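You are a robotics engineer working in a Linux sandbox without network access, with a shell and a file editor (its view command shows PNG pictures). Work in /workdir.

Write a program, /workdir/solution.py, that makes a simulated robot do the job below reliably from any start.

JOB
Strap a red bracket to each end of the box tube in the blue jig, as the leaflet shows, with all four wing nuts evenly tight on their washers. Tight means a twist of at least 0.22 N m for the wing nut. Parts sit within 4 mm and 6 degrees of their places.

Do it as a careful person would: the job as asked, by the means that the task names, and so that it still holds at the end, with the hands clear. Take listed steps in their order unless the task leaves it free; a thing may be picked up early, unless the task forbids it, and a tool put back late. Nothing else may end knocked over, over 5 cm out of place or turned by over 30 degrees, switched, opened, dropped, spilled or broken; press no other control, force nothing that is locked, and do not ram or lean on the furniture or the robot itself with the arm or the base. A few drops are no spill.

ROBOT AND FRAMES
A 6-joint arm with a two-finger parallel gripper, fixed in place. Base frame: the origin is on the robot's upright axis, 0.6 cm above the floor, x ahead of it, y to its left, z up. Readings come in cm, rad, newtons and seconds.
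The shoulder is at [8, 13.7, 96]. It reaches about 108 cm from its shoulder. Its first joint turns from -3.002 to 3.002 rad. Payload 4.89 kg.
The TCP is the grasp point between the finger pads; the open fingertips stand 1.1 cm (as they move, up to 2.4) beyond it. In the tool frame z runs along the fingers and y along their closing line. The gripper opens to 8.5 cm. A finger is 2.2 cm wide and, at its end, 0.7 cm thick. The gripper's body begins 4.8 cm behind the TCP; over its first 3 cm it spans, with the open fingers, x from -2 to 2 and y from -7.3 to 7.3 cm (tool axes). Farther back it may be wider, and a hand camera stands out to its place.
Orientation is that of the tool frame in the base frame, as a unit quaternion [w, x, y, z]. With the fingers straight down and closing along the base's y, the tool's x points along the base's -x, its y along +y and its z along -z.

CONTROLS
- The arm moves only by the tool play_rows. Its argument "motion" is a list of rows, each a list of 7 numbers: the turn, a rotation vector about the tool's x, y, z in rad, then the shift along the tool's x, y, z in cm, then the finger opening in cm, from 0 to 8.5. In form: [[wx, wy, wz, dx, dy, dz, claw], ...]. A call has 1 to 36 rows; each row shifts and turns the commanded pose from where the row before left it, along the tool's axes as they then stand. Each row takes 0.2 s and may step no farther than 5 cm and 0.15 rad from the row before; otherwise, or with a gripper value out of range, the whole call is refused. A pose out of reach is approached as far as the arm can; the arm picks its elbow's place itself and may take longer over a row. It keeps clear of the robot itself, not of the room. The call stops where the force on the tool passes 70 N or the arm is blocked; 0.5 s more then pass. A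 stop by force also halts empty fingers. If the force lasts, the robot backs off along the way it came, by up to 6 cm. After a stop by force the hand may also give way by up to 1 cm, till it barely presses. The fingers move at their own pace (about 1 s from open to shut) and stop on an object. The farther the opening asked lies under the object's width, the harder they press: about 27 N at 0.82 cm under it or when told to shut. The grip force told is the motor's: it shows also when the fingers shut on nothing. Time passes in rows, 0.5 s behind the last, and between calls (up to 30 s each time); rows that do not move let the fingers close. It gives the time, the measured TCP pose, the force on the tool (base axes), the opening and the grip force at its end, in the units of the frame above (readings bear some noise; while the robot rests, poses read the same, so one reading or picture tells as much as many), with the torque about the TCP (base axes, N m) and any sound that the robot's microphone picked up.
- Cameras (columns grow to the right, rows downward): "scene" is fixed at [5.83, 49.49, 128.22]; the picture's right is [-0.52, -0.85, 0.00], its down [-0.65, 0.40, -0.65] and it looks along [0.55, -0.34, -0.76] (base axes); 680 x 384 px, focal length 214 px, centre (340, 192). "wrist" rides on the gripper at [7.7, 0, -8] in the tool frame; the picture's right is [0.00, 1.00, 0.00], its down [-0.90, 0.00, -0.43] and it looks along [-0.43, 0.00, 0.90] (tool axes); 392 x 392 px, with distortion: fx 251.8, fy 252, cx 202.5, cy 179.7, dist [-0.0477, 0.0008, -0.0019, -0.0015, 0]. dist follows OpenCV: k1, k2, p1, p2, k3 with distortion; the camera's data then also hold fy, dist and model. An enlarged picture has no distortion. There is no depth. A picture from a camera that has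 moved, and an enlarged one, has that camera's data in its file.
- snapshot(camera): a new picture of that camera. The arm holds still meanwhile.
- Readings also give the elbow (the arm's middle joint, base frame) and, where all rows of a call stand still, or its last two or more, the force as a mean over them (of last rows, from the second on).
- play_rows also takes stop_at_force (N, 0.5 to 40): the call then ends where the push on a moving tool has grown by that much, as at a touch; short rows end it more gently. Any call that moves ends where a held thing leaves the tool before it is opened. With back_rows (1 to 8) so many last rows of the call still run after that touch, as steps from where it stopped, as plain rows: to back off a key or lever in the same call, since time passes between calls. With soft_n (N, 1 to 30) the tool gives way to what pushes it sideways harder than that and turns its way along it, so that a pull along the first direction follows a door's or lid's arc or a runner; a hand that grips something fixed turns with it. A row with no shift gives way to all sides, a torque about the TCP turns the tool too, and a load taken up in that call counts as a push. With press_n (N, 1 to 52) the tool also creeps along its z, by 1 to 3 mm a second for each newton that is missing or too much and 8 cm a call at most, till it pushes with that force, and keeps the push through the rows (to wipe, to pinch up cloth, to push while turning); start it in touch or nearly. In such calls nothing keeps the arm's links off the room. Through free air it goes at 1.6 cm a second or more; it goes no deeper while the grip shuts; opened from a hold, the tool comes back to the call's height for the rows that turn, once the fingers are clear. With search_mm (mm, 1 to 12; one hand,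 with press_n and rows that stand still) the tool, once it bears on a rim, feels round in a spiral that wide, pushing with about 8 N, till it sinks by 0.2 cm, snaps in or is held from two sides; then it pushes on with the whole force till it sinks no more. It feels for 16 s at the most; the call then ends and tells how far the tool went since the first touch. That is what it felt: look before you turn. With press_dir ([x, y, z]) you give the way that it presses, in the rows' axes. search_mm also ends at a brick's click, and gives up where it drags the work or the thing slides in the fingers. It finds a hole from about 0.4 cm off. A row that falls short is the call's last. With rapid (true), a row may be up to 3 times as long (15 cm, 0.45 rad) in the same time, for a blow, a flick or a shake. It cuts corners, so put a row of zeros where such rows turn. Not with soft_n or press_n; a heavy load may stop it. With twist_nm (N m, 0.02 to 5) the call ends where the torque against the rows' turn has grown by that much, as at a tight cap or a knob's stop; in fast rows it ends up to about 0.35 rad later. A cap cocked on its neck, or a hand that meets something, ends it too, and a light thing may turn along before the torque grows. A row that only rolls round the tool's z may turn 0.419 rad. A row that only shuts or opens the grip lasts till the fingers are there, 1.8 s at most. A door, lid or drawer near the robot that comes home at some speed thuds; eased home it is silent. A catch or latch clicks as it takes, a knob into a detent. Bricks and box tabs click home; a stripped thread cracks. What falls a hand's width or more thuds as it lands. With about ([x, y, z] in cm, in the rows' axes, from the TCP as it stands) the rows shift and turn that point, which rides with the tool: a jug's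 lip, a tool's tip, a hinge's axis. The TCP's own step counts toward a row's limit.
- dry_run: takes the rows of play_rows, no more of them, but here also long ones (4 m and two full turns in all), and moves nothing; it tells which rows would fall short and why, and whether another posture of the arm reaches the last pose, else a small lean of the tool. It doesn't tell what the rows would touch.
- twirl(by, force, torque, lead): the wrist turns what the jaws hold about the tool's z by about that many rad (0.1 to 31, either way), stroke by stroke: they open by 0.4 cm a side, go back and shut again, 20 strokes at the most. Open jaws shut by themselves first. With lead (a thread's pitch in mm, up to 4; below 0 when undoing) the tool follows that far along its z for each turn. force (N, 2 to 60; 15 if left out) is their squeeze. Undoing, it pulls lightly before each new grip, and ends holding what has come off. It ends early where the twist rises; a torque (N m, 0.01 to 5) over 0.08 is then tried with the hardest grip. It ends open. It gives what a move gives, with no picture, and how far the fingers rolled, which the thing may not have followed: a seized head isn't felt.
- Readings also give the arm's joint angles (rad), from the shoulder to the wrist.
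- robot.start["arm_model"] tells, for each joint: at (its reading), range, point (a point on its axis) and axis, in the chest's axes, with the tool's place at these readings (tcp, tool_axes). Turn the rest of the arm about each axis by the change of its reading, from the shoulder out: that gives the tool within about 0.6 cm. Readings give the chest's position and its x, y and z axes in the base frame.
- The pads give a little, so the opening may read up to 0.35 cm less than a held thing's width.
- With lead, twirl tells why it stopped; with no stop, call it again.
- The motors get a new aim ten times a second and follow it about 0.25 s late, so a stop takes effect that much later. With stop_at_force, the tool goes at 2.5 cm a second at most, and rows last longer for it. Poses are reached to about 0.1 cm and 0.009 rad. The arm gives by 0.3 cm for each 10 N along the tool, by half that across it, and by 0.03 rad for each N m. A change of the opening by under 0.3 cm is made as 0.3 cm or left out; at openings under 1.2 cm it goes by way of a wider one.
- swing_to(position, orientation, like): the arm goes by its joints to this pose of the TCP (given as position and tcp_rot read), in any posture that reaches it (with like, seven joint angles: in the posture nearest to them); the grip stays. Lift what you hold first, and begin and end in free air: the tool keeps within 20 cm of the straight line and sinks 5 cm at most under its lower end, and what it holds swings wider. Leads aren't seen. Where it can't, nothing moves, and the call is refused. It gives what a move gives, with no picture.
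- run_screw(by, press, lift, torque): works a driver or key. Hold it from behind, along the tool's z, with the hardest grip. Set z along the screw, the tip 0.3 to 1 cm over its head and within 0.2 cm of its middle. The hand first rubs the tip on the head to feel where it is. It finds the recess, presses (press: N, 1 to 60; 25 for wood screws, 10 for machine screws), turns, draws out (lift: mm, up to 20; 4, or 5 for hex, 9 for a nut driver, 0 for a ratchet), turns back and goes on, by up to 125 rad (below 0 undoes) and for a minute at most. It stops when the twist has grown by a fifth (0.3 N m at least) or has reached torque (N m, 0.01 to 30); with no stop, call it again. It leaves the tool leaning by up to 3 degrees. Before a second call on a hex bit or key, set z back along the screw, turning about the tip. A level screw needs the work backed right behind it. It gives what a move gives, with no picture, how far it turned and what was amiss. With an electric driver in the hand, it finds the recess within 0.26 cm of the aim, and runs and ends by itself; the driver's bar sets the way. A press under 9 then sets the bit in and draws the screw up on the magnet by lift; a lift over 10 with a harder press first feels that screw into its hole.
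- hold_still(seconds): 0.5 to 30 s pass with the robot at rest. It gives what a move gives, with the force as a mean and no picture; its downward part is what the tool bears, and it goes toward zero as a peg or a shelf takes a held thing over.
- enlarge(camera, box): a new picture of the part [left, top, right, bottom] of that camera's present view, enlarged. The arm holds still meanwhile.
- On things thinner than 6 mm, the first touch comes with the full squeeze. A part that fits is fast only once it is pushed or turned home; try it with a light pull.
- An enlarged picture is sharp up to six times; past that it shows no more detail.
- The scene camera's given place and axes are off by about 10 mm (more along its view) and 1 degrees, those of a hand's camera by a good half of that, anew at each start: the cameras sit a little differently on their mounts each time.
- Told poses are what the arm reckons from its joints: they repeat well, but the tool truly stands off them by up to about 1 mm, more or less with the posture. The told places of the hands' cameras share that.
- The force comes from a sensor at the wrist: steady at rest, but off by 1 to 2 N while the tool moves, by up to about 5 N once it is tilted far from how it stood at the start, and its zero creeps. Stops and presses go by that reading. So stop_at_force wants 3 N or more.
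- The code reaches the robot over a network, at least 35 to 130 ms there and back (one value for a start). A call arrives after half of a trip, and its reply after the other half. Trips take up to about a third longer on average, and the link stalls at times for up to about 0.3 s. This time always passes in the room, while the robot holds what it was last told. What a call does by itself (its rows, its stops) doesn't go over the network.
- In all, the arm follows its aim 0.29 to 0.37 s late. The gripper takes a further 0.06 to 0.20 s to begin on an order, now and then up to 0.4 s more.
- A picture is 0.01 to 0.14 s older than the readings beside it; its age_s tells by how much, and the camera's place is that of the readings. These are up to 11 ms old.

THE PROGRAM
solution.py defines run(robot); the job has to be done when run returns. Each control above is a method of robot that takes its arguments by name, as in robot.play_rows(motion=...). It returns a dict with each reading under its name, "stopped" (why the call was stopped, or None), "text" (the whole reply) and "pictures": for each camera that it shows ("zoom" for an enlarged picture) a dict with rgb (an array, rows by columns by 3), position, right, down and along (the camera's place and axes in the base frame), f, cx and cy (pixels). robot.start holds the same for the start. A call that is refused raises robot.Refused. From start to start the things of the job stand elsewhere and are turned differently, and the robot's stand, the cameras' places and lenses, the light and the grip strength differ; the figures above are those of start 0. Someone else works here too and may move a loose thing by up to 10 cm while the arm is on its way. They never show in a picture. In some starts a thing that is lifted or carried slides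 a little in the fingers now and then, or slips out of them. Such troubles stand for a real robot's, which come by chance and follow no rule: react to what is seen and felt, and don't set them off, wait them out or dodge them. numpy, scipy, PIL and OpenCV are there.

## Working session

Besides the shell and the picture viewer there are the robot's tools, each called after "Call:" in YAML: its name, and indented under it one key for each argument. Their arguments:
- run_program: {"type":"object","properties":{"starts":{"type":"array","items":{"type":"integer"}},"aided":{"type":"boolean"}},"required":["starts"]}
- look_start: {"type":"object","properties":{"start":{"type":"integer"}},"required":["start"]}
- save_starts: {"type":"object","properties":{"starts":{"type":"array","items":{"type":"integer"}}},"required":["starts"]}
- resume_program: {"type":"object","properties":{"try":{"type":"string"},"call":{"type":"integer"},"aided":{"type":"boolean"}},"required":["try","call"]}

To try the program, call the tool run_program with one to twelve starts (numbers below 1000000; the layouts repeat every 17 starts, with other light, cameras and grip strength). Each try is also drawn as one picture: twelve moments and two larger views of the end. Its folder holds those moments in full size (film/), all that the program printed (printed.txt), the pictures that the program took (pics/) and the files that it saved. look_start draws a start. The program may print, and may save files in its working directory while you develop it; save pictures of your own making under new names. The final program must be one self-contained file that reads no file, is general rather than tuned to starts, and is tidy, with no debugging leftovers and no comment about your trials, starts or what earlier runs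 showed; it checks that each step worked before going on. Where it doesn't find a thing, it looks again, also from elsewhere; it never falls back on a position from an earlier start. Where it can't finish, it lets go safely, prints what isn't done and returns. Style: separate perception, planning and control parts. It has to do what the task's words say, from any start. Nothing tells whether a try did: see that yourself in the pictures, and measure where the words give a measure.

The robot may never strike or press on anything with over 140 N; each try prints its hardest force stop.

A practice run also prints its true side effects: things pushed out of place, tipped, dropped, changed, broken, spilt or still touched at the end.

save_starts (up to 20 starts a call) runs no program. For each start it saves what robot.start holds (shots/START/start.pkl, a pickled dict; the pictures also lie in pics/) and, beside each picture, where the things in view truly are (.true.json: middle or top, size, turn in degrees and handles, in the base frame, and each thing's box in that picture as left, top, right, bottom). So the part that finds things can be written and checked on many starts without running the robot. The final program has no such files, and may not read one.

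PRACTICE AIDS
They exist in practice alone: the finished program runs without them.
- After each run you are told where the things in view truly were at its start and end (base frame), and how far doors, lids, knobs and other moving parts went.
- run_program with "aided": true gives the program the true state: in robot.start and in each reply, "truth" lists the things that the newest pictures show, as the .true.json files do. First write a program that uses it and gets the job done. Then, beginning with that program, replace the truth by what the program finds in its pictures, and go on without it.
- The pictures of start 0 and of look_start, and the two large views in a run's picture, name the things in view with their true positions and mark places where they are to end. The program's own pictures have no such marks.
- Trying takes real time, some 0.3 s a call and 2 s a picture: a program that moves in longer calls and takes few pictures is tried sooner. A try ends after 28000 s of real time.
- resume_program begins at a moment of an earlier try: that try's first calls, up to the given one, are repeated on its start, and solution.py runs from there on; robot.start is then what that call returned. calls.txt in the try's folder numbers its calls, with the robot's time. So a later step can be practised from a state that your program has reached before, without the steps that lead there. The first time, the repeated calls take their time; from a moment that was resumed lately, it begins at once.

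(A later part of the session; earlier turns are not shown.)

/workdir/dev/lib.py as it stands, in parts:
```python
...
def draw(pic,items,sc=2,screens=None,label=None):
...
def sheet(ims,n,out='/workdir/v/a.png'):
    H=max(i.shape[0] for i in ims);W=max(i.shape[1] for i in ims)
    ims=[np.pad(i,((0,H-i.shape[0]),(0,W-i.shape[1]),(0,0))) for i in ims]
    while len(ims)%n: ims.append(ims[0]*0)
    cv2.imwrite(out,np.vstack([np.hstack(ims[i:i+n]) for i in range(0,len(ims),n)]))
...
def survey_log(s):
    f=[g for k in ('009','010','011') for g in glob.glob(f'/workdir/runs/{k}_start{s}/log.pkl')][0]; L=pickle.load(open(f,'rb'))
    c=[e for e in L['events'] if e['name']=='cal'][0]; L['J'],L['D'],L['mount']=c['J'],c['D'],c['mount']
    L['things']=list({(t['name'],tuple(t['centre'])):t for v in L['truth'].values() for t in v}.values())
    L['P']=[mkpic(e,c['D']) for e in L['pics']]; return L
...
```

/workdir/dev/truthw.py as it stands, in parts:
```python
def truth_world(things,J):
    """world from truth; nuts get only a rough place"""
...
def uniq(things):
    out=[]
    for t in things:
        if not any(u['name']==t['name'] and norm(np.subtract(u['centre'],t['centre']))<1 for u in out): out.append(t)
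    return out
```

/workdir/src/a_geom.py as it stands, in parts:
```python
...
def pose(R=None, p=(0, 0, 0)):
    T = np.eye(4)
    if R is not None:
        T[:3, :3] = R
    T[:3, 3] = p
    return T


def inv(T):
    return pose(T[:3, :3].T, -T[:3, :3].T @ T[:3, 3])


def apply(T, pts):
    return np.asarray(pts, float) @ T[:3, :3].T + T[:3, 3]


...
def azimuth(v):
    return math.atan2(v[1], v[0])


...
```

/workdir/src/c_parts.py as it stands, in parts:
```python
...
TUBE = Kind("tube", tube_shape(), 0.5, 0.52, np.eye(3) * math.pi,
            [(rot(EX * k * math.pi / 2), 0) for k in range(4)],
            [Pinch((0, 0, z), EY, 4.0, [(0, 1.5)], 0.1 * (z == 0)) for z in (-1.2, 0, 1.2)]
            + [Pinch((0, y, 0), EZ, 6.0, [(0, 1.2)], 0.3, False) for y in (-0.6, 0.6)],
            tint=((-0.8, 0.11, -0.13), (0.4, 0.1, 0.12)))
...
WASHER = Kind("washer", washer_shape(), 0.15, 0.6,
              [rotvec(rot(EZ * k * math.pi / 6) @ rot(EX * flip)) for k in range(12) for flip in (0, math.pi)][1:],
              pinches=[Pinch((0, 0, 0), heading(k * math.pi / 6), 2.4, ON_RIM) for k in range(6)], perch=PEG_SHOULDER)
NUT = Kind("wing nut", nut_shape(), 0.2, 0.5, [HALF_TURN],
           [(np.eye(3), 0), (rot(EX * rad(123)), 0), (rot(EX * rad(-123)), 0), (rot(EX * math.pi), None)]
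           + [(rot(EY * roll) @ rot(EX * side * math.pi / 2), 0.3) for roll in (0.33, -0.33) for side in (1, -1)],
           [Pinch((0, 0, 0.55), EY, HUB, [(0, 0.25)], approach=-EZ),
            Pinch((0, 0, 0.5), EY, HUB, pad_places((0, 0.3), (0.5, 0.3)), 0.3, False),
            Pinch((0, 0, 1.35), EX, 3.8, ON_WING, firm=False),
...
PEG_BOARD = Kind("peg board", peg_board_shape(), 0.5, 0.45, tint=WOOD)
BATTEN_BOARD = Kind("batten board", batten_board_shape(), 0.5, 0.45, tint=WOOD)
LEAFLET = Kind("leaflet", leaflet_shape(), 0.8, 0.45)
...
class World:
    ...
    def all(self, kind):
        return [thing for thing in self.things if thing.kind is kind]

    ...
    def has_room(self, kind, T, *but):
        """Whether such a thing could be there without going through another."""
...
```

```bash
cd /workdir; cat dev/x4.py dev/x6.py dev/x8.py; cat dev/lib.py dev/show.py
```

```text
def body(robot):
    arm=Arm(robot); eye=Eye(arm)
    p=Picture(robot.start['pictures']['scene']); J,s=fit_jig(p,blue_patches(p)); J=upright_jig(J)
    def space():
        ob=Boxes.around([block((-150,150),(-40,80),(-20,7)),block((-30,30),(16,60),(0,15)),block((-30,30),(20,60),(0,30)),block((28,80),(-25,60),(0,22)),block((-150,150),(32,60),(0,150)),block((-90,-58),(-90,60),(0,150))]).at(J)
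        return Space(arm.kin,ob,arm.opening)
    def view(t,d,el,az):
        S=space(); y=azimuth(J[:3,1])
        for T in S.viewpoints(eye.mount,apply(J,t),d,np.radians(el),y+np.radians(az),arm.aim):
            r=S.route(arm.aim,T)
            if r: arm.follow(r+r[-1:]); return True
        DEV('no view',t,el,az)
    view((0,0,0),[36],[75],[0]); p=eye.take(); J,s=fit_jig(p,blue_patches(p)+[J]); J=upright_jig(J); sight=[]; DEV(s,J[:3,3])
    for el,az in ((65,0),(38,0),(38,80),(65,130),(95,90),(95,0),(95,-90),(65,-130),(38,-80)):
        if view((0,0,0),[23,27,32],[el,el+(65-el)*.3],[az]):
            p=eye.take(); T,s=fit(JIG,J,[p],(1.2,.8,.5,.3,.2,.1)); DEV(el,az,s,T[:3,3]); sight.append((p,T))
    eye.correction,J,rms=calibrate(sight); DEV('cal',rotvec(eye.correction[:3,:3]),eye.correction[:3,3],J[:3,3],rms)
    DEV_event('cal',J=J,D=eye.correction,mount=eye.mount)
    for x,y in ((-42,-4),(-42,14),(-18,14),(-18,-8),(4,-8),(4,14),(26,14),(26,-8)):
        if view((x,y,0),[36,42,48],[78,68,58],[0,20,-20] if x<-30 else [0]):
            eye.take(); DEV_event('wide'); eye.take((105,125),105); eye.take((290,125),105)
    view((0,24,10),[45],[35],[0]); eye.take(); DEV_event('leaf')
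    view((36,0,5),[42],[45],[-70]); eye.take(); DEV_event('rack')
    view((0,0,0),[25],[65],[0])
    for o in (8.5,3.8,1.0):
        arm.grip(o); eye.take((196,280),40+17*o); DEV_event('pads')
    DEV(arm.reply['time_s'])
def run(robot): DEV_run(body,robot)

def setup(robot):
    arm=Arm(robot); eye=Eye(arm)
    p=Picture(robot.start['pictures']['scene']); J,s=fit_jig(p,blue_patches(p)); J=upright_jig(J)
    W=World(J); W.things=[Thing(LEAFLET,J@pose(None,(x,17,0))) for x in (-10,10)]
    pilot=Pilot(arm,W); sc=Scout(pilot,eye)
    sc.view(J[:3,3],[36],[75],[0]); p=eye.take(); J,s=fit_jig(p,blue_patches(p)+[J]); W.jig=upright_jig(J)
    sc.gauge(); J=W.jig
    for x,y in ((-35,5),(0,8),(24,8),(24,-8)):
        if sc.view(apply(J,(x,y,0)),[36,42,48],[78,68,58],[0]): eye.take()
    W.things=truth_world(uniq([t for k in sorted(DEVLOG['truth'])[::-1] for t in DEVLOG['truth'][k]]),J).things
    return arm,eye,W,pilot,sc,Handler(sc),Planner(arm.kin,W)
def body(robot):
    arm,eye,W,pilot,sc,H,P=setup(robot); J=W.jig
    def fetch(th,goals,firm=True):
        for k in range(4):
            pics,s=sc.examine(th); hop=P.next_hop(th,goals,firm); H.pick(th,hop,pics)
            if hop.last: return hop.target
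            H.bring(hop.target,2.5); H.lower(hop.target); H.release()
    def twins(th,T): return [(0,J@T@k) for k in th.kind.twins]
    for th,x in zip(sorted(W.all(STRAP),key=lambda t:t.middle@J[:3,0]),(-9.3,9.3)):
        T=fetch(th,twins(th,pose(rot(EZ*math.pi/2),(x,0,0)))); H.bring(T,2.5); H.lower(T,slow=1.8); H.release(); sc.examine(th)
    th=W.all(TUBE)[0]; T=fetch(th,twins(th,pose(None,(0,0,3.3)))); H.bring(T,4); H.lower(T,slow=2.8); H.release(); sc.examine(th)
    for th,x in zip(W.all(BRACKET),(1,-1)):
        st=min(W.all(STRAP),key=lambda t:-x*t.middle@J[:3,0]); sc.examine(st)
        a,b=apply(st.pose,[(4.1,0,7.4),(-4.1,0,7.4)]); d=(a-b)*np.sign((a-b)@J[:3,1])*-x
        T=fetch(th,[(0,pose(frame_zx(EZ,d),[*(a+b)[:2]/2,J[2,3]+6.6]))]); H.bring(T,2.5)
        if H.lower(T,slow=1.8)>.3:
            eye.take(); arm.play([arm.aim]*3,press_n=8,search_mm=3); H.height_over(T)
        H.release(); sc.examine(th)
    bolts=[]
    for st in W.all(STRAP):
        sc.examine(st); bolts+=list(apply(st.pose,[(4.1,0,BOLT_TOP),(-4.1,0,BOLT_TOP)]))
    for th,b in zip(W.all(WASHER),bolts):
        T=fetch(th,[(0,pose(J[:3,:3],[*b[:2],J[2,3]+7.0])@k) for k in WASHER.twins]); T=shifted(T,-.35*EZ); H.bring(T,3.5)
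        if H.lower(T,slow=1.6)>.55:
            eye.take((196,260),50); arm.play([arm.aim]*3,press_n=5,search_mm=3); H.height_over(T)
        H.release(); th.pose=T; sc.examine(th,2)
    for th in W.all(NUT):
        sc.examine(th)
        goals=[(c+2*up+abs(a),shifted(NUT.shape.resting(T[:3,:3]@rot(EX*a),T[:3,3],W.bench),up*EZ)) for c,T in P.lay_outs(th,NUT.rests[:1],P.free_spots(th,3)) for a in (0,.3,-.3) for up in (0,.4)]
        T=fetch(th,goals,False); H.bring(T,2.5); H.lower(T,beyond=.6,slow=1.3); H.release(); sc.examine(th)
        DEV_event('state',D=eye.correction,jig=J,world=[(t.kind.name,t.pose) for t in W.things],bolts=bolts); DEV('checkpoint')
def run(robot): DEV_run(body,robot)
def body(robot):
    arm,eye,W,pilot,sc,H,P=DEV_resume(robot); J=W.jig; T=DEVSTATE['T']; pilot.hold=DEVSTATE['hold']; pilot.held=W.things[-1]; b=T[:3,3]; th=pilot.held
    def say(t):
        n=(arm.pose@pilot.hold)[:3,3]; DEV(t,'h',n[2]-J[2,3],(arm.pose[:3,3]-b)[:2].round(2),'F',arm.force,'T',arm.torque[2],'q6',arm.reply['joint angles'][6],arm.opening,arm.reply['time_s'])
    arm.claw=2.9
    H.lower(T,beyond=.8,slow=1.6); say('touch'); A=arm.pose; c=(A@pilot.hold)[:3,3]
    arm.play([turned(arm.aim,-EZ*math.pi*(i+1)/12,c) for i in range(12)] if 0 else [turned(arm.aim,-EZ*math.pi*(i+1)/22,c) for i in range(22)],press_n=5,twist_nm=0.15); say(f'first')
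    A=pose(frame_zx(-EZ,A[:3,0]),[*(A[:2,3]+arm.pose[:2,3])/2,A[2,3]-.3])
    for st in range(14):
        arm.grip(5.0); arm.play([A@pose(rot(EZ*math.pi*(8-i)/8)) for i in range(9)]+[A]); arm.grip(2.9); say('regrip'); p0=arm.pose[:3,3]
        arm.play([arm.aim@pose(rot(EZ*math.pi*(i+1)/16)) for i in range(16)],twist_nm=0.1); say(f'stroke {st}')
        if arm.stopped: break
        A[:2,3]=(p0+arm.pose[:3,3])[:2]/2
    pilot.held=None
    for k in range(20):
        arm.play([arm.aim@pose(rot(EZ*.06))]*3); say('step')
        if abs(arm.torque[2])>.42: break
    for k in range(2): arm.rest(1); say('rest')
    arm.play([arm.aim@pose(rot(EZ*-.05))]*2); say('back')
    arm.grip(5); arm.grip(2.9); say('regrip')
    for k in range(6):
        arm.play([arm.aim@pose(rot(EZ*.02))]*3); say('step')
        if abs(arm.torque[2])>.42: break
    arm.grip(5); say('open'); th.pose=pose(frame_zx(EZ,arm.pose[:3,1]),b-.6*EZ); arm.line(shifted(arm.pose,4*EZ))
    pics=sc.close_ups(th); T,s=fit(th.shape,th.pose,pics); DEV_fit('seated',th,T,s,pics,W); DEV(T[2,3]-J[2,3])
import pickle,sys,glob,time
for _f in sorted(glob.glob('/workdir/src/*.py')): exec(compile(open(_f).read(),_f,'exec'))
np.set_printoptions(precision=3,suppress=True,linewidth=170)
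def draw(pic,items,sc=2,screens=None,label=None):
    im=cv2.resize(pic.rgb[:,:,::-1],None,fx=sc,fy=sc,interpolation=cv2.INTER_CUBIC if sc>=1 else cv2.INTER_AREA)
    for k,(sh,T) in enumerate(items):
        i,w,uv,n=pic.edges(sh,T,screens)
        for p,m in zip((uv+.5)*sc-.5,n):
            t=np.array([m[1],-m[0]])*1.0
            cv2.line(im,tuple(((p-t)*16).round().astype(int)),tuple(((p+t)*16).round().astype(int)),[(0,255,255),(255,0,255),(0,255,0),(255,255,0)][k%4],1,cv2.LINE_AA,4)
    if label: cv2.putText(im,label,(4,14),0,0.45,(0,0,0),3); cv2.putText(im,label,(4,14),0,0.45,(255,255,255),1)
    return im
def sheet(ims,n,out='/workdir/v/a.png'):
    H=max(i.shape[0] for i in ims);W=max(i.shape[1] for i in ims)
    ims=[np.pad(i,((0,H-i.shape[0]),(0,W-i.shape[1]),(0,0))) for i in ims]
    while len(ims)%n: ims.append(ims[0]*0)
    cv2.imwrite(out,np.vstack([np.hstack(ims[i:i+n]) for i in range(0,len(ims),n)]))
def measure(build,P,obs,reach=(0.3,0.2,0.15,0.1,0.07,0.05,0.05),fixed=(),prior=0.15):
    """obs: list of [picture,T]; each picture has its own free pose. Fits the parameters in P."""
    from scipy.spatial import cKDTree
    keys=[k for k in P if k not in fixed]; P=dict(P)
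    for r in reach:
        sh=build(**P); D=[]
        feat=lambda s:np.hstack([s.points,(s.side1+s.side2)*2,np.abs(s.tangents)])
        for k in keys:
            s2=build(**{**P,k:P[k]+1e-3}); d,j=cKDTree(feat(s2)).query(feat(sh))
            dd=s2.points[j]-sh.points; dd-=sh.tangents*(dd*sh.tangents).sum(1)[:,None]; dd/=1e-3; dd[np.linalg.norm(dd,axis=1)>5]=0; D.append(dd)
        D=np.array(D); n=len(keys); N=n+6*len(obs); Js=[];ms=[];ws=[]
        for k,(pic,T) in enumerate(obs):
            i,w,uv,nr=pic.edges(sh,T); mid=apply(T,sh.middle); px=max(2,r*pic.pixels_per_cm(mid))
            m,ds=find_edges(pic,uv,nr,px); pts=apply(T,sh.points[i]); g=edge_gradient(pic,pts,nr)
            J=np.zeros((len(i),N)); J[:,:n]=np.einsum('kpi,pi->pk',D[:,i],g@T[:3,:3]); J[:,n+6*k:n+6*k+3]=np.cross(pts-mid,g); J[:,n+6*k+3:n+6*k+6]=g
            Js.append(J/px);ms.append(m/px);ws.append(w*ds)
        J,m,w0=map(np.concatenate,(Js,ms,ws)); x=np.zeros(N)
        for wd in (1,.6,.4,.3):
            w=w0/(1+((m-J@x)/wd)**2)**2; x=np.linalg.solve(J.T@(J*w[:,None])+np.diag([prior**-2*.3]*n+[1]*(N-n)),J.T@(w*m))
        for k,v in zip(keys,x): P[k]+=v
        for k,o in enumerate(obs): o[1]=shifted(turned(o[1],x[n+6*k:n+6*k+3],apply(o[1],sh.middle)),x[n+6*k+3:n+6*k+6])
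    print({k:round(float(v),3) for k,v in P.items()}); return P
def logpic(e,D=np.eye(4)):
    t,r,p=e; pic=Picture(p,D); w,x,y,z=r['tcp_rot']; pic.tool=pose(Rotation.from_quat([x,y,z,w]).as_matrix(),r['position']); pic.r=r
    pic.hand=Boxes.join([finger_boxes(r['opening']),knuckle_boxes(r['opening'])]).grown(.2).at(pic.tool); return pic
D3=pose(rot([-0.006,-0.007,0.002]),[0.105,-0.352,0.916])
def mkpic(e,D=None):
    rgb=cv2.imdecode(e['png'],1); t=e['told']
    p=Picture(dict(rgb=rgb,along=t[:3,2],right=t[:3,0],position=t[:3,3],f=e['f'],cx=e['centre'][0]+.5,cy=e['centre'][1]+.5))
    p.camera=e['camera'] if D is None else t@D; p.tool=e['tool']; o=e['opening']; p.opening=o
    p.hand=Boxes.join([finger_boxes(o).grown(0.08), knuckle_boxes(o).grown(0.1)]).at(p.tool); return p
def survey_log(s):
    f=[g for k in ('009','010','011') for g in glob.glob(f'/workdir/runs/{k}_start{s}/log.pkl')][0]; L=pickle.load(open(f,'rb'))
    c=[e for e in L['events'] if e['name']=='cal'][0]; L['J'],L['D'],L['mount']=c['J'],c['D'],c['mount']
    L['things']=list({(t['name'],tuple(t['centre'])):t for v in L['truth'].values() for t in v}.values())
    L['P']=[mkpic(e,c['D']) for e in L['pics']]; return L
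def DEV(*a): print(*a)
exec(open('/workdir/dev/truthw.py').read())
KINDS={k.name:k for k in list(globals().values()) if isinstance(k,Kind)}
def load(run):
    return pickle.load(open(sorted(glob.glob(f'/workdir/runs/*{run}/log.pkl'))[-1],'rb'))
def ev_world(e):
    W=World(e['jig']); W.things=[Thing(KINDS[n],T) for n,T in e['world']]; return W
exec(open('/workdir/dev/lib.py').read())
# show.py run scale ncols ids...   (a-b ranges)
L=load(sys.argv[1]); sc=float(sys.argv[2]); ids=[]
for a in sys.argv[4:]: ids+=list(range(int(a.split('-')[0]),int(a.split('-')[-1])+1))
ims=[]
for i in ids:
    if i>=len(L['pics']): break
    ev=[e for e in L['events'] if e['name']=='fit' and i in e['pics']][-2:]
    ims.append(draw(mkpic(L['pics'][i]),[(KINDS[e['kind']].shape,e['T']) for e in ev],sc,label=f"{i} "+' '.join(f"{e['tag']} {e['score']:.2f}" for e in ev)))
sheet(ims,int(sys.argv[3]))
```

```bash
cd /workdir
tail -1 /tmp/a.txt; cat > /tmp/v1.py <<'E'
exec(open('/workdir/dev/lib.py').read())
ims=[]
for s in (8,10,14,5):
    L=survey_log(s); J=L['J']; TW=truth_world(uniq(L['things']),J)
    print(s,[(t.kind.name[:3],apply(inv(J),t.middle).round(1).tolist()) for t in TW.things if t.kind in (NUT,WASHER,PEG_BOARD,TUBE)])
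    for i in ((28,31) if s!=5 else (10,13)): ims.append(draw(L['P'][i],[],1,label=f'{s} {i}'))
print(ims[0].shape)
sheet([cv2.resize(i,(480,480),interpolation=cv2.INTER_AREA) for i in ims],4)
E
python /tmp/v1.py
```

```text
16 69s [] le0.67(0.6) br0.83 br0.85 tu0.83 pe0.89 ba0.80 st0.62 st0.59 wa0.90 wa0.92 wa0.91 wa0.90 wi0.87 wi0.83 wi0.68 wi0.62
8 [('tub', [-42.3, -3.1, 2.2]), ('was', [22.1, -1.4, 1.5]), ('was', [28.1, -1.6, 1.5]), ('was', [22.3, 3.6, 1.5]), ('was', [28.3, 3.5, 1.5]), ('peg', [25.1, -4.0, -0.2]), ('win', [9.6, -10.4, -0.1]), ('win', [13.8, 18.0, 0.2]), ('win', [12.4, -3.3, 0.7]), ('win', [21.6, 14.7, 0.0])]
10 [('tub', [-41.6, 3.4, 2.2]), ('was', [19.0, 2.0, 1.5]), ('was', [25.0, 2.5, 1.5]), ('was', [18.6, 7.0, 1.5]), ('was', [24.6, 7.4, 1.5]), ('peg', [22.2, -0.2, -0.2]), ('win', [30.5, -2.9, 0.0]), ('win', [5.5, 7.8, 0.2]), ('win', [12.4, 15.7, 0.0]), ('win', [28.8, 13.0, 0.0])]
14 [('tub', [-46.1, -4.8, 2.2]), ('was', [22.3, -0.0, 1.5]), ('was', [28.3, 0.3, 1.5]), ('was', [22.0, 4.9, 1.5]), ('was', [28.0, 5.4, 1.5]), ('peg', [25.5, -2.4, -0.2]), ('win', [-1.3, 14.0, 0.0]), ('win', [8.3, 9.1, 0.0]), ('win', [29.1, -5.8, 1.2]), ('win', [15.1, -7.1, 0.0])]
5 [('tub', [-44.0, 8.5, 2.2]), ('was', [19.4, 6.4, 1.5]), ('was', [25.4, 5.9, 1.5]), ('was', [19.9, 11.3, 1.5]), ('was', [25.8, 10.9, 1.5]), ('peg', [22.2, 3.6, -0.2]), ('win', [11.4, -8.5, 0.0]), ('win', [15.6, 11.1, 0.0]), ('win', [9.7, 12.2, 0.0]), ('win', [19.4, -16.3, 0.0])]
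(392, 392, 3)
```

View /workdir/v/a.png

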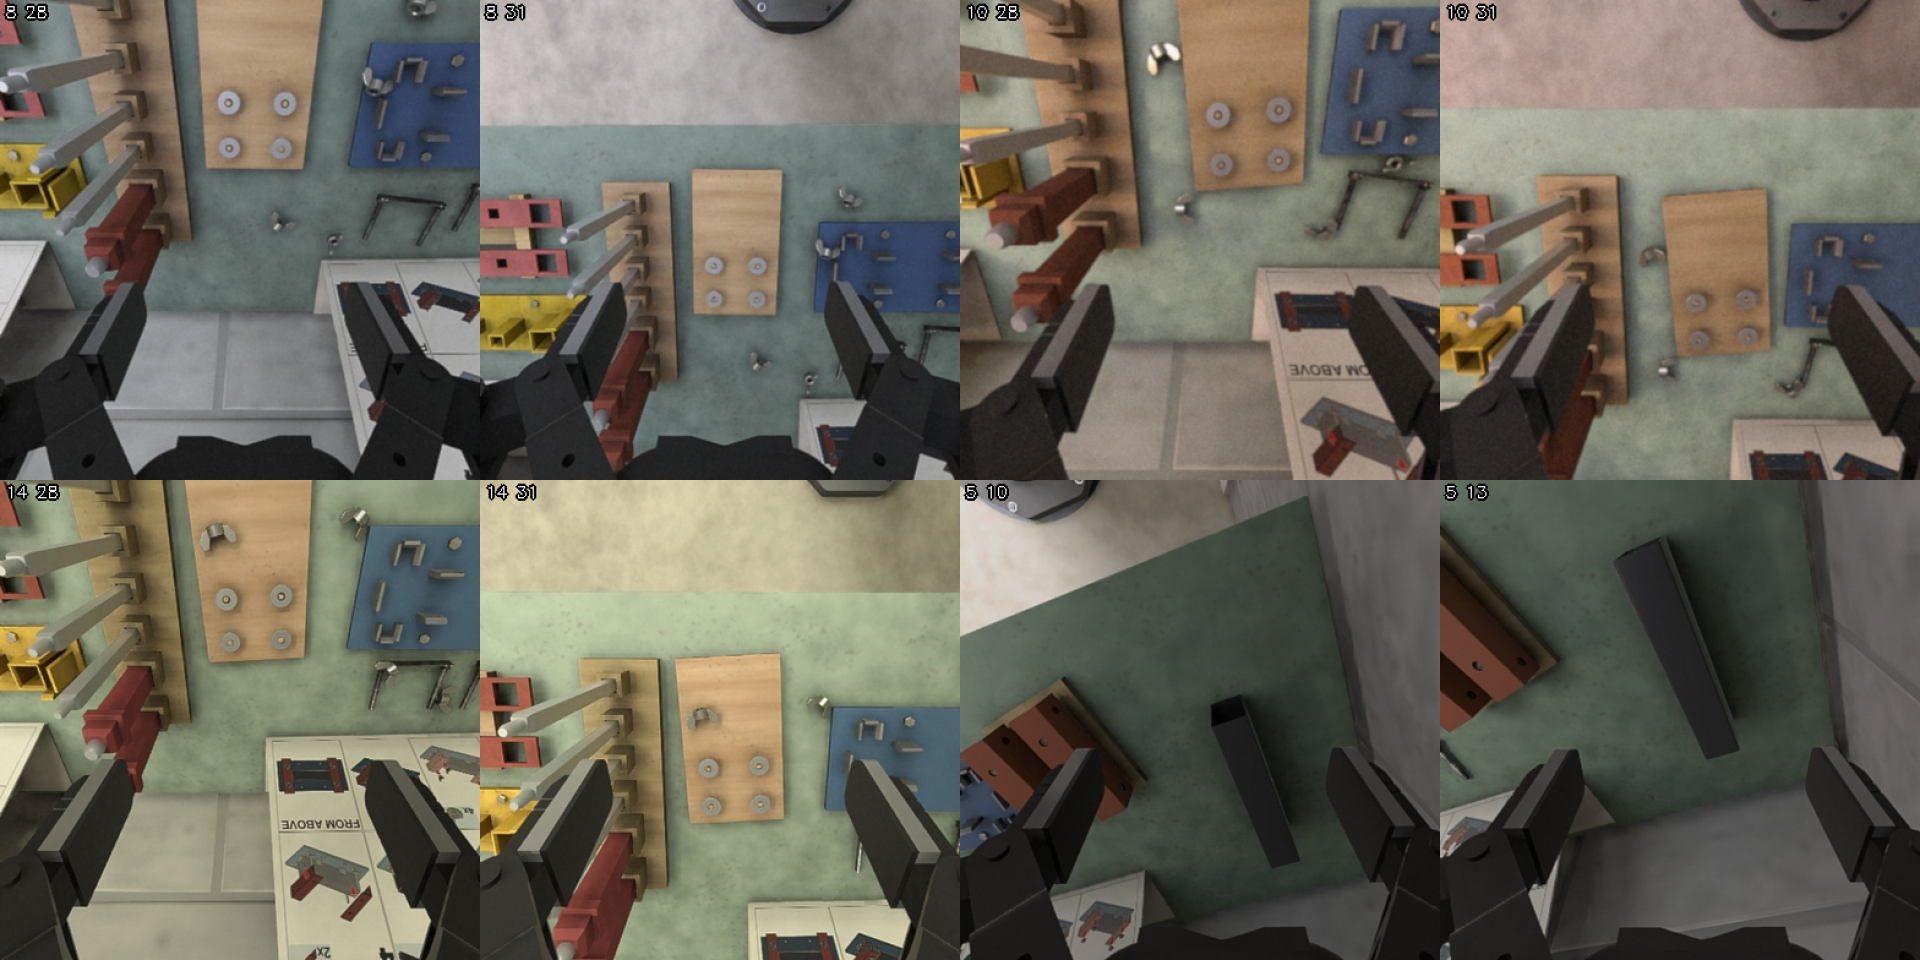

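```bash
cd /workdir; cut -c1-230 runs/021_start7/log.txt | head -70; cat dev/resume.py dev/mkstate.py; cat > /tmp/v1.py <<'E'
exec(open('/workdir/dev/lib.py').read())
for s in range(17):
    L=survey_log(s); J=L['J']; TW=truth_world(uniq(L['things']),J)
    print(s,[(t.kind.name[:3],apply(inv(J),t.pose[:3,3]).round(0)[:2].tolist(),round(math.degrees(azimuth((inv(J)@t.pose)[:3,0])))) for t in TW.things if t.kind in (PEG_BOARD,BATTEN_BOARD,LEAFLET)], [bool(TW.has_room(WASHER,t.pose,t)) for t in TW.all(WASHER)][:1])
E
python /tmp/v1.py
```

```text
[-1|3] height -0.015 lateral [ 0.016 -0.008] F [-0.5  0.8  0.5] [-0.09 -0.06  0.  ] 3.760
[-1|3] touch h 7.358 [0.1  0.04] F [-0.5  0.8  0.5] T 0.000 q6 -2.864 3.760 750.300
[-1|4] first h 7.257 [-0.08 -0.06] F [1.9 2.1 4.2] T 0.010 q6 0.284 3.760 755.500
[-1|7] regrip h 6.978 [-0.03 -0.02] F [-0.6  0.3 -0.3] T -0.010 q6 -2.862 3.760 762.000
[-1|8] stroke 0 h 6.917 [-0.07 -0.02] F [-0.5  0.5 -0.7] T 0.030 q6 0.276 3.760 766.000
[-1|11] regrip h 6.998 [-0.11 -0.05] F [-0.4  0.4 -0.2] T -0.020 q6 -2.862 3.760 772.800
[-1|12] stroke 1 h 6.947 [0.01 0.01] F [ 2.2  2.1 -0.2] T 0.020 q6 0.283 3.760 777.700
[-1|15] regrip h 6.969 [-0.07 -0.05] F [ 0.   0.4 -0.3] T -0.010 q6 -2.859 3.760 784.500
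[-1|16] stroke 2 h 6.908 [-0.05 -0.01] F [ 2.5  2.5 -0.1] T 0.030 q6 0.286 3.760 788.800
[-1|19] regrip h 6.988 [-0.15 -0.04] F [-0.2  0.1 -0.3] T 0.000 q6 -2.857 3.760 794.700
[-1|20] stroke 3 h 6.907 [0.01 0.01] F [ 2.6  3.2 -0.6] T 0.040 q6 0.281 3.760 799.500
[-1|23] regrip h 6.988 [-0.12 -0.04] F [-0.2 -0.2 -0.1] T 0.000 q6 -2.861 3.760 806.700
[-1|24] stroke 4 h 6.917 [-0.03  0.04] F [ 2.6  2.  -0.2] T 0.030 q6 0.286 3.760 811.100
[-1|27] regrip h 6.958 [-0.13 -0.04] F [-0.1  0.  -0.7] T -0.010 q6 -2.859 3.760 817.000
[-1|28] stroke 5 h 6.887 [-0.05  0.01] F [ 2.8  2.1 -0.2] T 0.040 q6 0.286 3.760 821.300
[-1|31] regrip h 7.018 [-0.13 -0.05] F [-0.2  0.   0. ] T 0.000 q6 -2.861 3.760 827.400
[-1|32] stroke 6 h 6.957 [-0.02 -0.  ] F [ 2.3  2.3 -0.4] T 0.020 q6 0.283 3.760 831.500
[-1|35] regrip h 6.958 [-0.11 -0.08] F [-0.5 -0.1 -0.3] T 0.010 q6 -2.859 3.760 837.600
[-1|36] stroke 7 h 6.887 [-0.02  0.01] F [ 2.8  2.4 -0.6] T 0.040 q6 0.284 3.760 842.300
[-1|39] regrip h 7.018 [-0.1  -0.03] F [-0.2  0.1 -0.5] T 0.020 q6 -2.862 3.760 848.900
[-1|40] stroke 8 h 6.957 [-0.07  0.02] F [ 2.6  2.3 -0.2] T 0.050 q6 0.284 3.760 853.600
[-1|43] regrip h 6.988 [-0.13 -0.04] F [ 0.4  0.3 -0.4] T 0.010 q6 -2.859 3.760 860.200
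[-1|44] stroke 9 h 6.927 [-0.01  0.02] F [ 2.8  2.3 -0.3] T 0.040 q6 0.286 3.760 865.800
[-1|47] regrip h 7.039 [-0.09 -0.02] F [-0.3 -0.2 -0.5] T 0.010 q6 -2.862 3.760 872.500
[-1|48] stroke 10 h 6.947 [-0.07  0.02] F [ 2.6  1.8 -0.5] T 0.020 q6 0.279 3.760 876.900
[-1|51] regrip h 6.988 [-0.15 -0.03] F [-0.2 -0.3 -0.4] T 0.020 q6 -2.859 3.760 882.800
[-1|52] stroke 11 h 6.907 [ 0.02 -0.  ] F [ 2.4  1.3 -0.7] T 0.050 q6 0.283 3.760 886.800
[-1|55] regrip h 6.968 [-0.14 -0.07] F [ 0.   0.3 -0.7] T 0.020 q6 -2.861 3.760 893.600
[-1|56] stroke 12 h 6.907 [0.02 0.02] F [ 3.2  2.  -0.4] T 0.050 q6 0.281 3.760 899.100
[-1|59] regrip h 6.968 [-0.14 -0.05] F [-0.2  0.  -0.7] T 0.010 q6 -2.862 3.760 905.200
[-1|60]    >> play_rows stopped in row 7: the torque grew by the amount asked; the commanded pose is now the measured one
[-1|60] stroke 13 h 7.088 [-0.11 -0.02] F [-0.7 -0.1  1.6] T -0.050 q6 -1.983 3.760 907.500
[-1|61] step h 7.088 [-0.12 -0.  ] F [-0.4  0.3  2.3] T 0.030 q6 -1.936 3.760 908.800
[-1|62] step h 7.088 [-0.12 -0.  ] F [-0.7  0.   2.2] T 0.040 q6 -1.881 3.760 910.200
[-1|63] step h 7.088 [-0.12 -0.  ] F [0.  0.2 2.4] T 0.420 q6 -1.833 3.760 911.500
[-1|64] step h 7.118 [-0.12  0.01] F [-0.6  0.1  2.6] T 0.340 q6 -1.768 3.720 912.900
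[-1|65] step h 7.147 [-0.09  0.01] F [-0.8 -0.5  4.4] T 0.160 q6 -1.703 3.690 915.000
[-1|66] step h 7.167 [-0.09  0.01] F [-0.7 -0.7  4.6] T 0.060 q6 -1.642 3.650 916.300
[-1|67] step h 7.187 [-0.08 -0.  ] F [-0.9  0.   4.2] T -0.040 q6 -1.578 3.550 918.400
[-1|68]    >> play_rows stopped in row 3: the held thing left the tool; the commanded pose is now the measured one
[-1|68] step h 6.918 [-0.1  -0.01] F [-0.5  0.4 -0.2] T 0.000 q6 -1.518 2.830 919.300
[-1|69] step h 6.928 [-0.11 -0.01] F [-0.2  0.5 -0.2] T 0.010 q6 -1.463 2.830 920.700
[-1|70] step h 6.928 [-0.11 -0.01] F [-0.5  0.5 -0.2] T 0.000 q6 -1.396 2.830 922.100
[-1|71] step h 6.938 [-0.11 -0.01] F [-0.2  0.3 -0.5] T 0.000 q6 -1.340 2.830 923.500
[-1|72] step h 6.938 [-0.11 -0.01] F [-0.3  0.5  0.2] T 0.010 q6 -1.278 2.830 924.800
[-1|73] step h 6.938 [-0.12 -0.01] F [-0.5  0.6 -0.9] T 0.000 q6 -1.222 2.830 926.200
[-1|74] step h 6.938 [-0.12 -0.01] F [ 0.   0.4 -0.4] T 0.000 q6 -1.159 2.830 927.500
[-1|75] step h 6.938 [-0.12 -0.01] F [-0.3  0.4 -0.3] T 0.000 q6 -1.096 2.830 928.900
[-1|76] step h 6.938 [-0.13 -0.  ] F [-0.1  0.7 -0.8] T 0.000 q6 -1.040 2.830 930.300
[-1|77] step h 6.938 [-0.13 -0.  ] F [-0.1  0.3 -0.2] T 0.000 q6 -0.979 2.830 931.700
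[-1|78] step h 6.938 [-0.14 -0.  ] F [-0.3  0.1 -0.5] T 0.000 q6 -0.915 2.830 933.000
[-1|79] step h 6.938 [-0.14 -0.  ] F [-0.2  0.5 -0.2] T -0.010 q6 -0.859 2.830 934.400
[-1|80] step h 6.938 [-0.14 -0.  ] F [-0.5  0.3 -0.3] T 0.010 q6 -0.801 2.830 935.800
[-1|81] rest h 6.938 [-0.14 -0.  ] F [-0.2  0.3 -0.5] T 0.020 q6 -0.801 2.830 937.300
[-1|82] rest h 6.938 [-0.14 -0.  ] F [-0.2  0.5 -0.3] T 0.020 q6 -0.801 2.830 938.900
[-1|83] back h 6.938 [-0.14 -0.  ] F [-0.3  0.3 -0.2] T -0.010 q6 -0.848 2.830 940.100
[-1|85] regrip h 6.938 [-0.15 -0.  ] F [-0.2  0.5 -0.3] T 0.000 q6 -0.848 2.960 943.200
[-1|86] step h 6.948 [-0.15 -0.  ] F [-0.2  0.6 -0.4] T -0.010 q6 -0.831 2.960 944.600
[-1|87] step h 6.948 [-0.15 -0.  ] F [ 0.   0.4 -0.4] T 0.000 q6 -0.810 2.960 945.900
[-1|88] step h 6.948 [-0.15 -0.  ] F [ 0.1  0.6 -0.7] T 0.010 q6 -0.785 2.960 947.300
[-1|89] step h 6.938 [-0.17 -0.  ] F [-0.3  0.4 -0.4] T 0.000 q6 -0.768 2.960 948.700
[-1|90] step h 6.938 [-0.17 -0.  ] F [-0.8  0.2 -0.5] T 0.000 q6 -0.750 2.960 950.000
[-1|91] step h 6.938 [-0.17 -0.  ] F [-0.3  0.5 -0.4] T 0.000 q6 -0.726 2.960 951.400
[-1|92] open h 6.938 [-0.17 -0.  ] F [-0.2  0.6 -0.2] T 0.000 q6 -0.726 5.040 953.000
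[2|100] seated wing nut 0.35 at [-9.44 -4.16  7.45] tilt 2.1 moved [-0.05 -0.05 -0.34] [ 1.5 -1.5 -5. ] | truth-fit [ 0.12 -0.01 -0.05] tilt 0
[2|100] 6.434
[2|100] real 354.748 cpu 1.095
def DEV_resume(robot):
    arm=Arm(robot); eye=Eye(arm); eye.correction=DEVSTATE['D']
    W=World(DEVSTATE['jig']); K={k.name:k for k in list(globals().values()) if isinstance(k,Kind)}
    W.things=[Thing(K[n],T) for n,T in DEVSTATE['world']]
    pilot=Pilot(arm,W); sc=Scout(pilot,eye)
    return arm,eye,W,pilot,sc,Handler(sc),Planner(arm.kin,W)
def run(robot): DEV_run(body,robot)
import pickle,sys,base64,glob
L=pickle.load(open(sorted(glob.glob(f'/workdir/runs/*{sys.argv[1]}/log.pkl'))[-1],'rb'))
S=[e for e in L['events'] if e['name']=='state'][int(sys.argv[2]) if len(sys.argv)>2 else -1]
print({k:S[k] for k in ('call','tag') if k in S})
open('/workdir/dev/state.py','w').write('import base64\nDEVSTATE=pickle.loads(base64.b64decode(%r))\n'%base64.b64encode(pickle.dumps(S)))
0 [('lea', [2.0, 21.0], 1), ('peg', [23.0, -2.0], 3), ('bat', [-23.0, -1.0], 19)] [False]
1 [('lea', [-0.0, 21.0], 0), ('peg', [25.0, -2.0], -6), ('bat', [-27.0, 5.0], -30)] [False]
2 [('bat', [-21.0, -5.0], -3), ('lea', [-5.0, 21.0], 1), ('peg', [24.0, 2.0], 5)] [False]
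3 [('lea', [-3.0, 22.0], 0), ('bat', [-24.0, 5.0], -6), ('peg', [23.0, 6.0], 0)] [False]
4 [('lea', [-4.0, 21.0], -1), ('peg', [23.0, 2.0], 7), ('bat', [-25.0, 4.0], -12)] [False]
5 [('bat', [-22.0, -2.0], 11), ('lea', [-2.0, 21.0], 1), ('peg', [22.0, 4.0], -5)] [False]
6 [('lea', [-9.0, 20.0], -1), ('peg', [24.0, -3.0], 8), ('bat', [-23.0, 9.0], -7)] [False]
7 [('lea', [2.0, 21.0], 2), ('peg', [23.0, 3.0], -7), ('bat', [-29.0, 2.0], 22)] [False]
8 [('lea', [-6.0, 22.0], 0), ('peg', [25.0, -4.0], -2), ('bat', [-23.0, 8.0], 10)] [False]
9 [('lea', [-5.0, 20.0], 0), ('bat', [-23.0, 1.0], -3), ('peg', [23.0, 1.0], 0)] [False]
10 [('lea', [-1.0, 21.0], -1), ('peg', [22.0, -0.0], 4), ('bat', [-24.0, 4.0], 16)] [False]
11 [('bat', [-22.0, 8.0], 4), ('lea', [8.0, 20.0], 3), ('peg', [25.0, -1.0], -6)] [False]
12 [('bat', [-21.0, -7.0], 3), ('lea', [-8.0, 21.0], -2), ('peg', [23.0, 3.0], 1)] [False]
13 [('bat', [-23.0, -4.0], 30), ('lea', [-3.0, 22.0], 1), ('peg', [24.0, -0.0], 1)] [False]
14 [('lea', [2.0, 20.0], 1), ('bat', [-26.0, 6.0], -19), ('peg', [25.0, -2.0], 3)] [False]
15 [('lea', [-1.0, 20.0], 1), ('bat', [-22.0, -2.0], -1), ('peg', [23.0, -2.0], 1)] [False]
16 [('lea', [-1.0, 20.0], -1), ('peg', [24.0, -2.0], 10), ('bat', [-27.0, 6.0], 27)] [False]
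```

```bash
cd /workdir; grep -h "last look\|in hand\|gripped" runs/014_start7/log.txt runs/017_start7/log.txt | cut -c1-170 | head -60; cat dev/x7.py; cat dev/t_plan.py
```

```text
[17|43] last look strap 0.55 at [-10.02  13.4   -0.3 ] tilt 92.0 moved [ 0.03 -0.02  0.  ] [ 0.  -0.  -0.2] | truth-fit [ 0.02  0.04 -0.  ] tilt 92
[17|49] gripped 0.250 of 0.250 63.000 F [-0.1  0.2 -0.2] off [-0.029 -0.071  0.024]
[18|51] in hand strap 0.65 at [-10.02  13.37   3.68] tilt 92.6 moved [-0.08  0.01  0.02] [ 0.4 -1.   0.1] | truth-fit [ 0.05  0.01 -0.01] tilt 92
[19|53] in hand strap 0.68 at [-39.99 -12.43   2.19] tilt 92.2 moved [-0.    0.    0.02] [ 0.2 -0.2  0. ] | truth-fit [ 0.01 -0.   -0.01] tilt 92
[23|69] last look strap 0.56 at [-39.93 -12.36  -0.29] tilt 92.8 moved [ 0.02 -0.01  0.  ] [ 0.   0.  -0.2] | truth-fit [ 0.02 -0.   -0.02] tilt 92
[23|75] gripped 0.760 of 0.780 68.700 F [ 0.3 -1.7 -0.2] off [-0.068 -0.036 -0.008]
[24|77] in hand strap 0.57 at [-39.88 -12.34   3.68] tilt 92.7 moved [-0.03  0.02  0.03] [ 0.2  0.5 -0.3] | truth-fit [ 0.02  0.01 -0.03] tilt 92
[25|80] in hand strap 0.63 at [-9.23  0.03  6.33] tilt 0.7 moved [ 0.03  0.01 -0.03] [-0.4  0.6  0. ] | truth-fit [-0.01 -0.03  0.04] tilt 0
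[32|100] last look strap 0.57 at [ 9.29 13.15 -0.28] tilt 91.9 moved [ 0.03 -0.02 -0.  ] [-0.   0.  -0.1] | truth-fit [ 0.04 -0.06 -0.02] tilt 92
[32|106] gripped 0.250 of 0.250 63.400 F [ 0.2 -0.1 -0.1] off [ 0.01  -0.061  0.037]
[33|108] in hand strap 0.67 at [ 9.33 13.16  3.69] tilt 92.3 moved [-0.08  0.    0.03] [ 0.4 -1.7  0.2] | truth-fit [ 0.02 -0.07 -0.  ] tilt 92
[34|110] in hand strap 0.69 at [-39.99 -12.38   2.25] tilt 92.1 moved [-0.01  0.01  0.02] [ 0.2  0.6 -0.1] | truth-fit [ 0.06 -0.06 -0.04] tilt 92
[38|126] last look strap 0.64 at [-39.92 -12.52  -0.27] tilt 92.7 moved [ 0.02 -0.05  0.  ] [-0.   0.  -0.2] | truth-fit [ 0.    0.02 -0.04] tilt 92
[38|132] gripped 0.760 of 0.780 69.100 F [ 1.  -2.7 -0.4] off [-0.048  0.03   0.02 ]
[39|134] in hand strap 0.64 at [-39.94 -12.55   3.68] tilt 92.2 moved [ 0.04  0.02 -0.02] [-0.2  0.1  0. ] | truth-fit [0.02 0.   0.09] tilt 92
[40|137] in hand strap 0.69 at [ 9.41 -0.04  6.17] tilt 0.4 moved [-0.01  0.   -0.01] [ 0.2  0.2 -0. ] | truth-fit [-0.03  0.01  0.07] tilt 0
[47|157] last look tube 0.83 at [-46.32   2.28   2.2 ] tilt 0.3 moved [-0.02 -0.08 -0.  ] [ 0.  -0.  -0.1] | truth-fit [ 0.01  0.1  -0.01] tilt 0
[47|160] gripped 4.010 of 4.000 69.200 F [-0.8  0.2  0.5] off [ 0.084  0.033 -0.002]
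[48|162] in hand tube 0.85 at [-46.37   2.46   6.19] tilt 0.9 moved [-0.    0.    0.01] [ 0.5 -0.5  0.1] | truth-fit [-0.   -0.   -0.01] tilt 0
[49|164] in hand tube 0.80 at [-0.04  0.    7.38] tilt 0.1 moved [-0.   -0.    0.03] [-0.1  0.2 -0.1] | truth-fit [-0.06  0.02 -0.02] tilt 1
[59|190] last look bracket 0.88 at [-31.53   0.41   3.  ] tilt 0.3 moved [-0.01  0.01  0.  ] [-0. -0.  0.] | truth-fit [ 0.04 -0.08 -0.01] tilt 90
[59|193] gripped 3.760 of 3.800 66.300 F [-0.5 -1.5  2.5] off [-0.003 -0.018 -0.007]
[60|195] in hand bracket 0.82 at [-31.5    0.4    6.97] tilt 0.2 moved [0.01 0.   0.04] [ 0.1  0.4 -0. ] | truth-fit [0.07 0.02 0.07] tilt 90
[61|197] in hand bracket 0.80 at [9.43 0.16 7.35] tilt 0.5 moved [ 0.03 -0.02 -0.01] [0.1 0.6 0.1] | truth-fit [0.02 0.03 0.05] tilt 90
[71|225] last look bracket 0.80 at [-24.61   3.3    2.94] tilt 0.2 moved [-0.02  0.02  0.  ] [-0.   0.  -0.1] | truth-fit [0.06 0.05 0.05] tilt 90
[71|228] gripped 3.760 of 3.800 65.900 F [-0.9 -1.9  0.2] off [ 0.031  0.025 -0.035]
[72|230] in hand bracket 0.80 at [-24.59   3.23   6.88] tilt 0.6 moved [-0.    0.01  0.01] [-0.1  0.5  0. ] | truth-fit [ 0.03 -0.01 -0.01] tilt 90
[73|233] in hand bracket 0.77 at [-9.66 -0.07  7.24] tilt 0.4 moved [ 0.01 -0.01 -0.01] [-0.2  0.2 -0.1] | truth-fit [-0.02 -0.05 -0.06] tilt 90
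[86|265] last look washer 0.76 at [20.77  5.41  1.5 ] tilt 0.1 moved [ 0.03 -0.03 -0.  ] [ 0.   0.  -9.4] | truth-fit [ 0.03  0.04 -0.  ] tilt 0
[86|268] gripped 2.390 of 2.400 68.800 F [-0.3  0.4 -0.2] off [-0.051  0.037 -0.026]
[87|270] in hand washer 0.80 at [20.73  5.42  5.49] tilt 2.2 moved [-0.03  0.01  0.01] [0.1 2.2 0. ] | truth-fit [-0.06  0.03 -0.01] tilt 0
[88|272] in hand washer 0.79 at [-9.4   4.06 10.1 ] tilt 0.3 moved [-0.01  0.01  0.02] [-0.2  0.1  0. ] | truth-fit [-0.01 -0.06  0.  ] tilt 2
[94|290] last look washer 0.80 at [26.71  4.78  1.5 ] tilt 1.5 moved [-0.   -0.02 -0.  ] [  0.   -0.  -20.7] | truth-fit [ 0.06 -0.07  0.  ] tilt 0
[94|293] gripped 2.360 of 2.400 68.400 F [-0.2  0.1  0.1] off [ 0.005  0.007 -0.019]
[95|295] in hand washer 0.77 at [26.7   4.71  5.53] tilt 2.4 moved [-0.08  0.01  0.  ] [-0.4  2.7  0. ] | truth-fit [-0.01  0.07  0.03] tilt 0
[96|297] in hand washer 0.77 at [-9.39 -4.12 10.22] tilt 0.2 moved [-0.11  0.   -0.01] [ 0.1  0.  -0. ] | truth-fit [-0.01  0.01  0.13] tilt 2
[102|317] last look washer 0.82 at [21.31 10.43  1.5 ] tilt 1.7 moved [ 0.02  0.02 -0.  ] [-0.   0.   7.7] | truth-fit [ 0.02 -0.12 -0.  ] tilt 0
[102|320] gripped 2.360 of 2.400 68.800 F [-0.6  0.1  0.2] off [ 0.021  0.038 -0.022]
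[103|322] in hand washer 0.82 at [21.29 10.43  5.51] tilt 2.2 moved [-0.03  0.    0.01] [ 0.3  0.7 -0. ] | truth-fit [-0.05  0.02  0.01] tilt 0
[104|324] in hand washer 0.81 at [ 9.26  4.12 10.2 ] tilt 0.7 moved [0.   0.01 0.02] [ 0.2 -0.5 -0. ] | truth-fit [ 0.02 -0.05  0.  ] tilt 2
[110|342] last look washer 0.80 at [27.26  9.72  1.5 ] tilt 1.0 moved [-0.01 -0.04 -0.  ] [ 0.   0.  -7.1] | truth-fit [ 0.05 -0.02 -0.  ] tilt 0
[110|345] gripped 2.200 of 2.400 68.900 F [-0.3 -0.1 -0.1] off [ 0.044 -0.008 -0.035]
[111|347] in hand washer 0.00 at [27.23  9.69  5.46] tilt 1.6 moved [-0.05 -0.   -0.01] [-0.   0.6  0. ] | truth-fit [-0.09  3.17  4.91] tilt 0
[112|349] in hand washer 0.00 at [ 9.22 -4.06 10.15] tilt 0.3 moved [0. 0. 0.] [-0. -0. -0.] | truth-fit [3.99 7.1  3.55] tilt 0
[122|376] last look wing nut 0.69 at [26.91 -0.02  1.23] tilt 90.4 moved [-0.04  0.02 -0.  ] [-0.  -0.  -0.5] | truth-fit [ 0.04 -0.03 -0.04] tilt 90
[122|379] gripped 2.560 of 3.700 68.300 F [-0.3 -0.2  4.8] off [-0.014  0.027 -0.235]
[123|381] in hand wing nut 0.18 at [26.87 -0.04  5.05] tilt 93.1 moved [-0.04 -0.01 -0.02] [ 0.2  2.8 -0.5] | truth-fit [ 0.09 -0.44 -0.05] tilt 98
[124|383] in hand wing nut 0.24 at [  0.4  -16.43   2.82] tilt 21.0 moved [ 0.03 -0.    0.01] [-0.   4.   0.1] | truth-fit [ 0.04 -0.47  0.08] tilt 21
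[9|24] last look wing nut 0.71 at [  0.6  -16.94   0.21] tilt 0.0 moved [-0.01  0.04 -0.  ] [-0. -0.  0.] | truth-fit [ 0.07 -0.01 -0.02] tilt 0
[9|27] gripped 3.760 of 3.800 68.600 F [-0.4  0.4  0.2] off [-0.009 -0.043 -0.038]
[10|29] in hand wing nut 0.80 at [  0.68 -16.91   4.21] tilt 1.0 moved [-0.11  0.02  0.  ] [-0.1  1.1 -0.1] | truth-fit [ 0.04 -0.01  0.01] tilt 0
[11|31] in hand wing nut 0.80 at [-9.41 -4.08  9.39] tilt 0.5 moved [-0. -0.  0.] [-0.1 -0.7  0.1] | truth-fit [ 0.12 -0.01 -0.  ] tilt 1
def body(robot):
    arm,eye,W,pilot,sc,H,P=DEV_resume(robot); J=W.jig
    W.things=[t for t in W.things if not (t.kind is WASHER and t.middle[2]<J[2,3]+3)]
    T=shifted(arm.pose,(0,0,14)); arm.line(T); T=pose(frame_zx(-EZ,-EX),T[:3,3]+(8,8,0)); arm.line(T)
    th=Thing(NUT,NUT.shape.resting(rot(EZ*rad(119)),(36.5,34.4),W.bench)); W.things.append(th)
    bolts=[]
    for st in W.all(STRAP):
        sc.examine(st); bolts+=list(apply(st.pose,[(4.1,0,BOLT_TOP),(-4.1,0,BOLT_TOP)]))
    b=min(bolts,key=lambda b:norm(b[:2]-(37.4,50.7))); DEV('bolts',np.array(bolts),b)
    pics,s=sc.examine(th)
    G=[pose(frame_zx(-EZ,x),(0,0,0.5+fingertip(3.8))) for x in (EY,-EY)]
    G=min(G,key=lambda G:abs(arm.kin.inverse(th.pose@G,False)[5]))
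    th.pose=pose(frame_zx(EZ,th.pose[:3,0]),[*th.pose[:2,3],W.bench])
    H.pick(th,Hop(G,3.8,None,True),pics)
    C=[pose(rot(EZ*a),b) for a in np.arange(0,6.28,.02)]
    T=min(C,key=lambda T:abs(arm.kin.inverse(T@G,False)[5]+2.85))
    H.bring(T,1.0); DEV('hold',pilot.hold,'pose',arm.pose,arm.reply['joint angles'],arm.text)
    eye.frame(np.array([b,b+3*EZ]))
    DEV_event('state',D=eye.correction,jig=J,world=[(t.kind.name,t.pose) for t in W.things],bolts=bolts,hold=pilot.hold,T=T); DEV('checkpoint')
exec(open('/workdir/dev/lib.py').read())
G={}
for s in map(int,sys.argv[1:]):
    L=survey_log(s); J=L['J']; W=truth_world(uniq(L['things']),J); kin=Kinematics(pickle.load(open(f'/workdir/shots/{s}/start.pkl','rb')))
    P=Planner(kin,W); P._grasps=G; t=time.time(); print('start',s)
    if s==0:
        ev=[e for e in L['events'] if e['name']=='wide']; sheet([draw(L['P'][e['pic']],W.drawn(),1.3) for e in ev[2:8:2]],3)
    W.things=[t for t in W.things if t.kind is not NUT]
    def go(th,T):
        h=P.next_hop(th,[(0,J@T@k) for k in th.kind.twins]); th.pose=J@T
        if h is None: print('NO PLAN',th.kind.name)
    for th,x in zip(W.all(STRAP),(9.3,-9.3)): go(th,pose(rot(EZ*math.pi/2),(x,0,0)))
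    go(W.all(TUBE)[0],pose(None,(0,0,3.3)))
    for th,x in zip(W.all(BRACKET),(1,-1)): go(th,pose(rot(-x*EZ*math.pi/2),(x*9.3,0,6.6)))
    for th,(x,y) in zip(W.all(WASHER),itertools.product((9.3,-9.3),(4.1,-4.1))): go(th,pose(None,(x,y,7.05)))
    print(time.time()-t)
print({k.name:len(g.poses) for k,g in G.items()})
```

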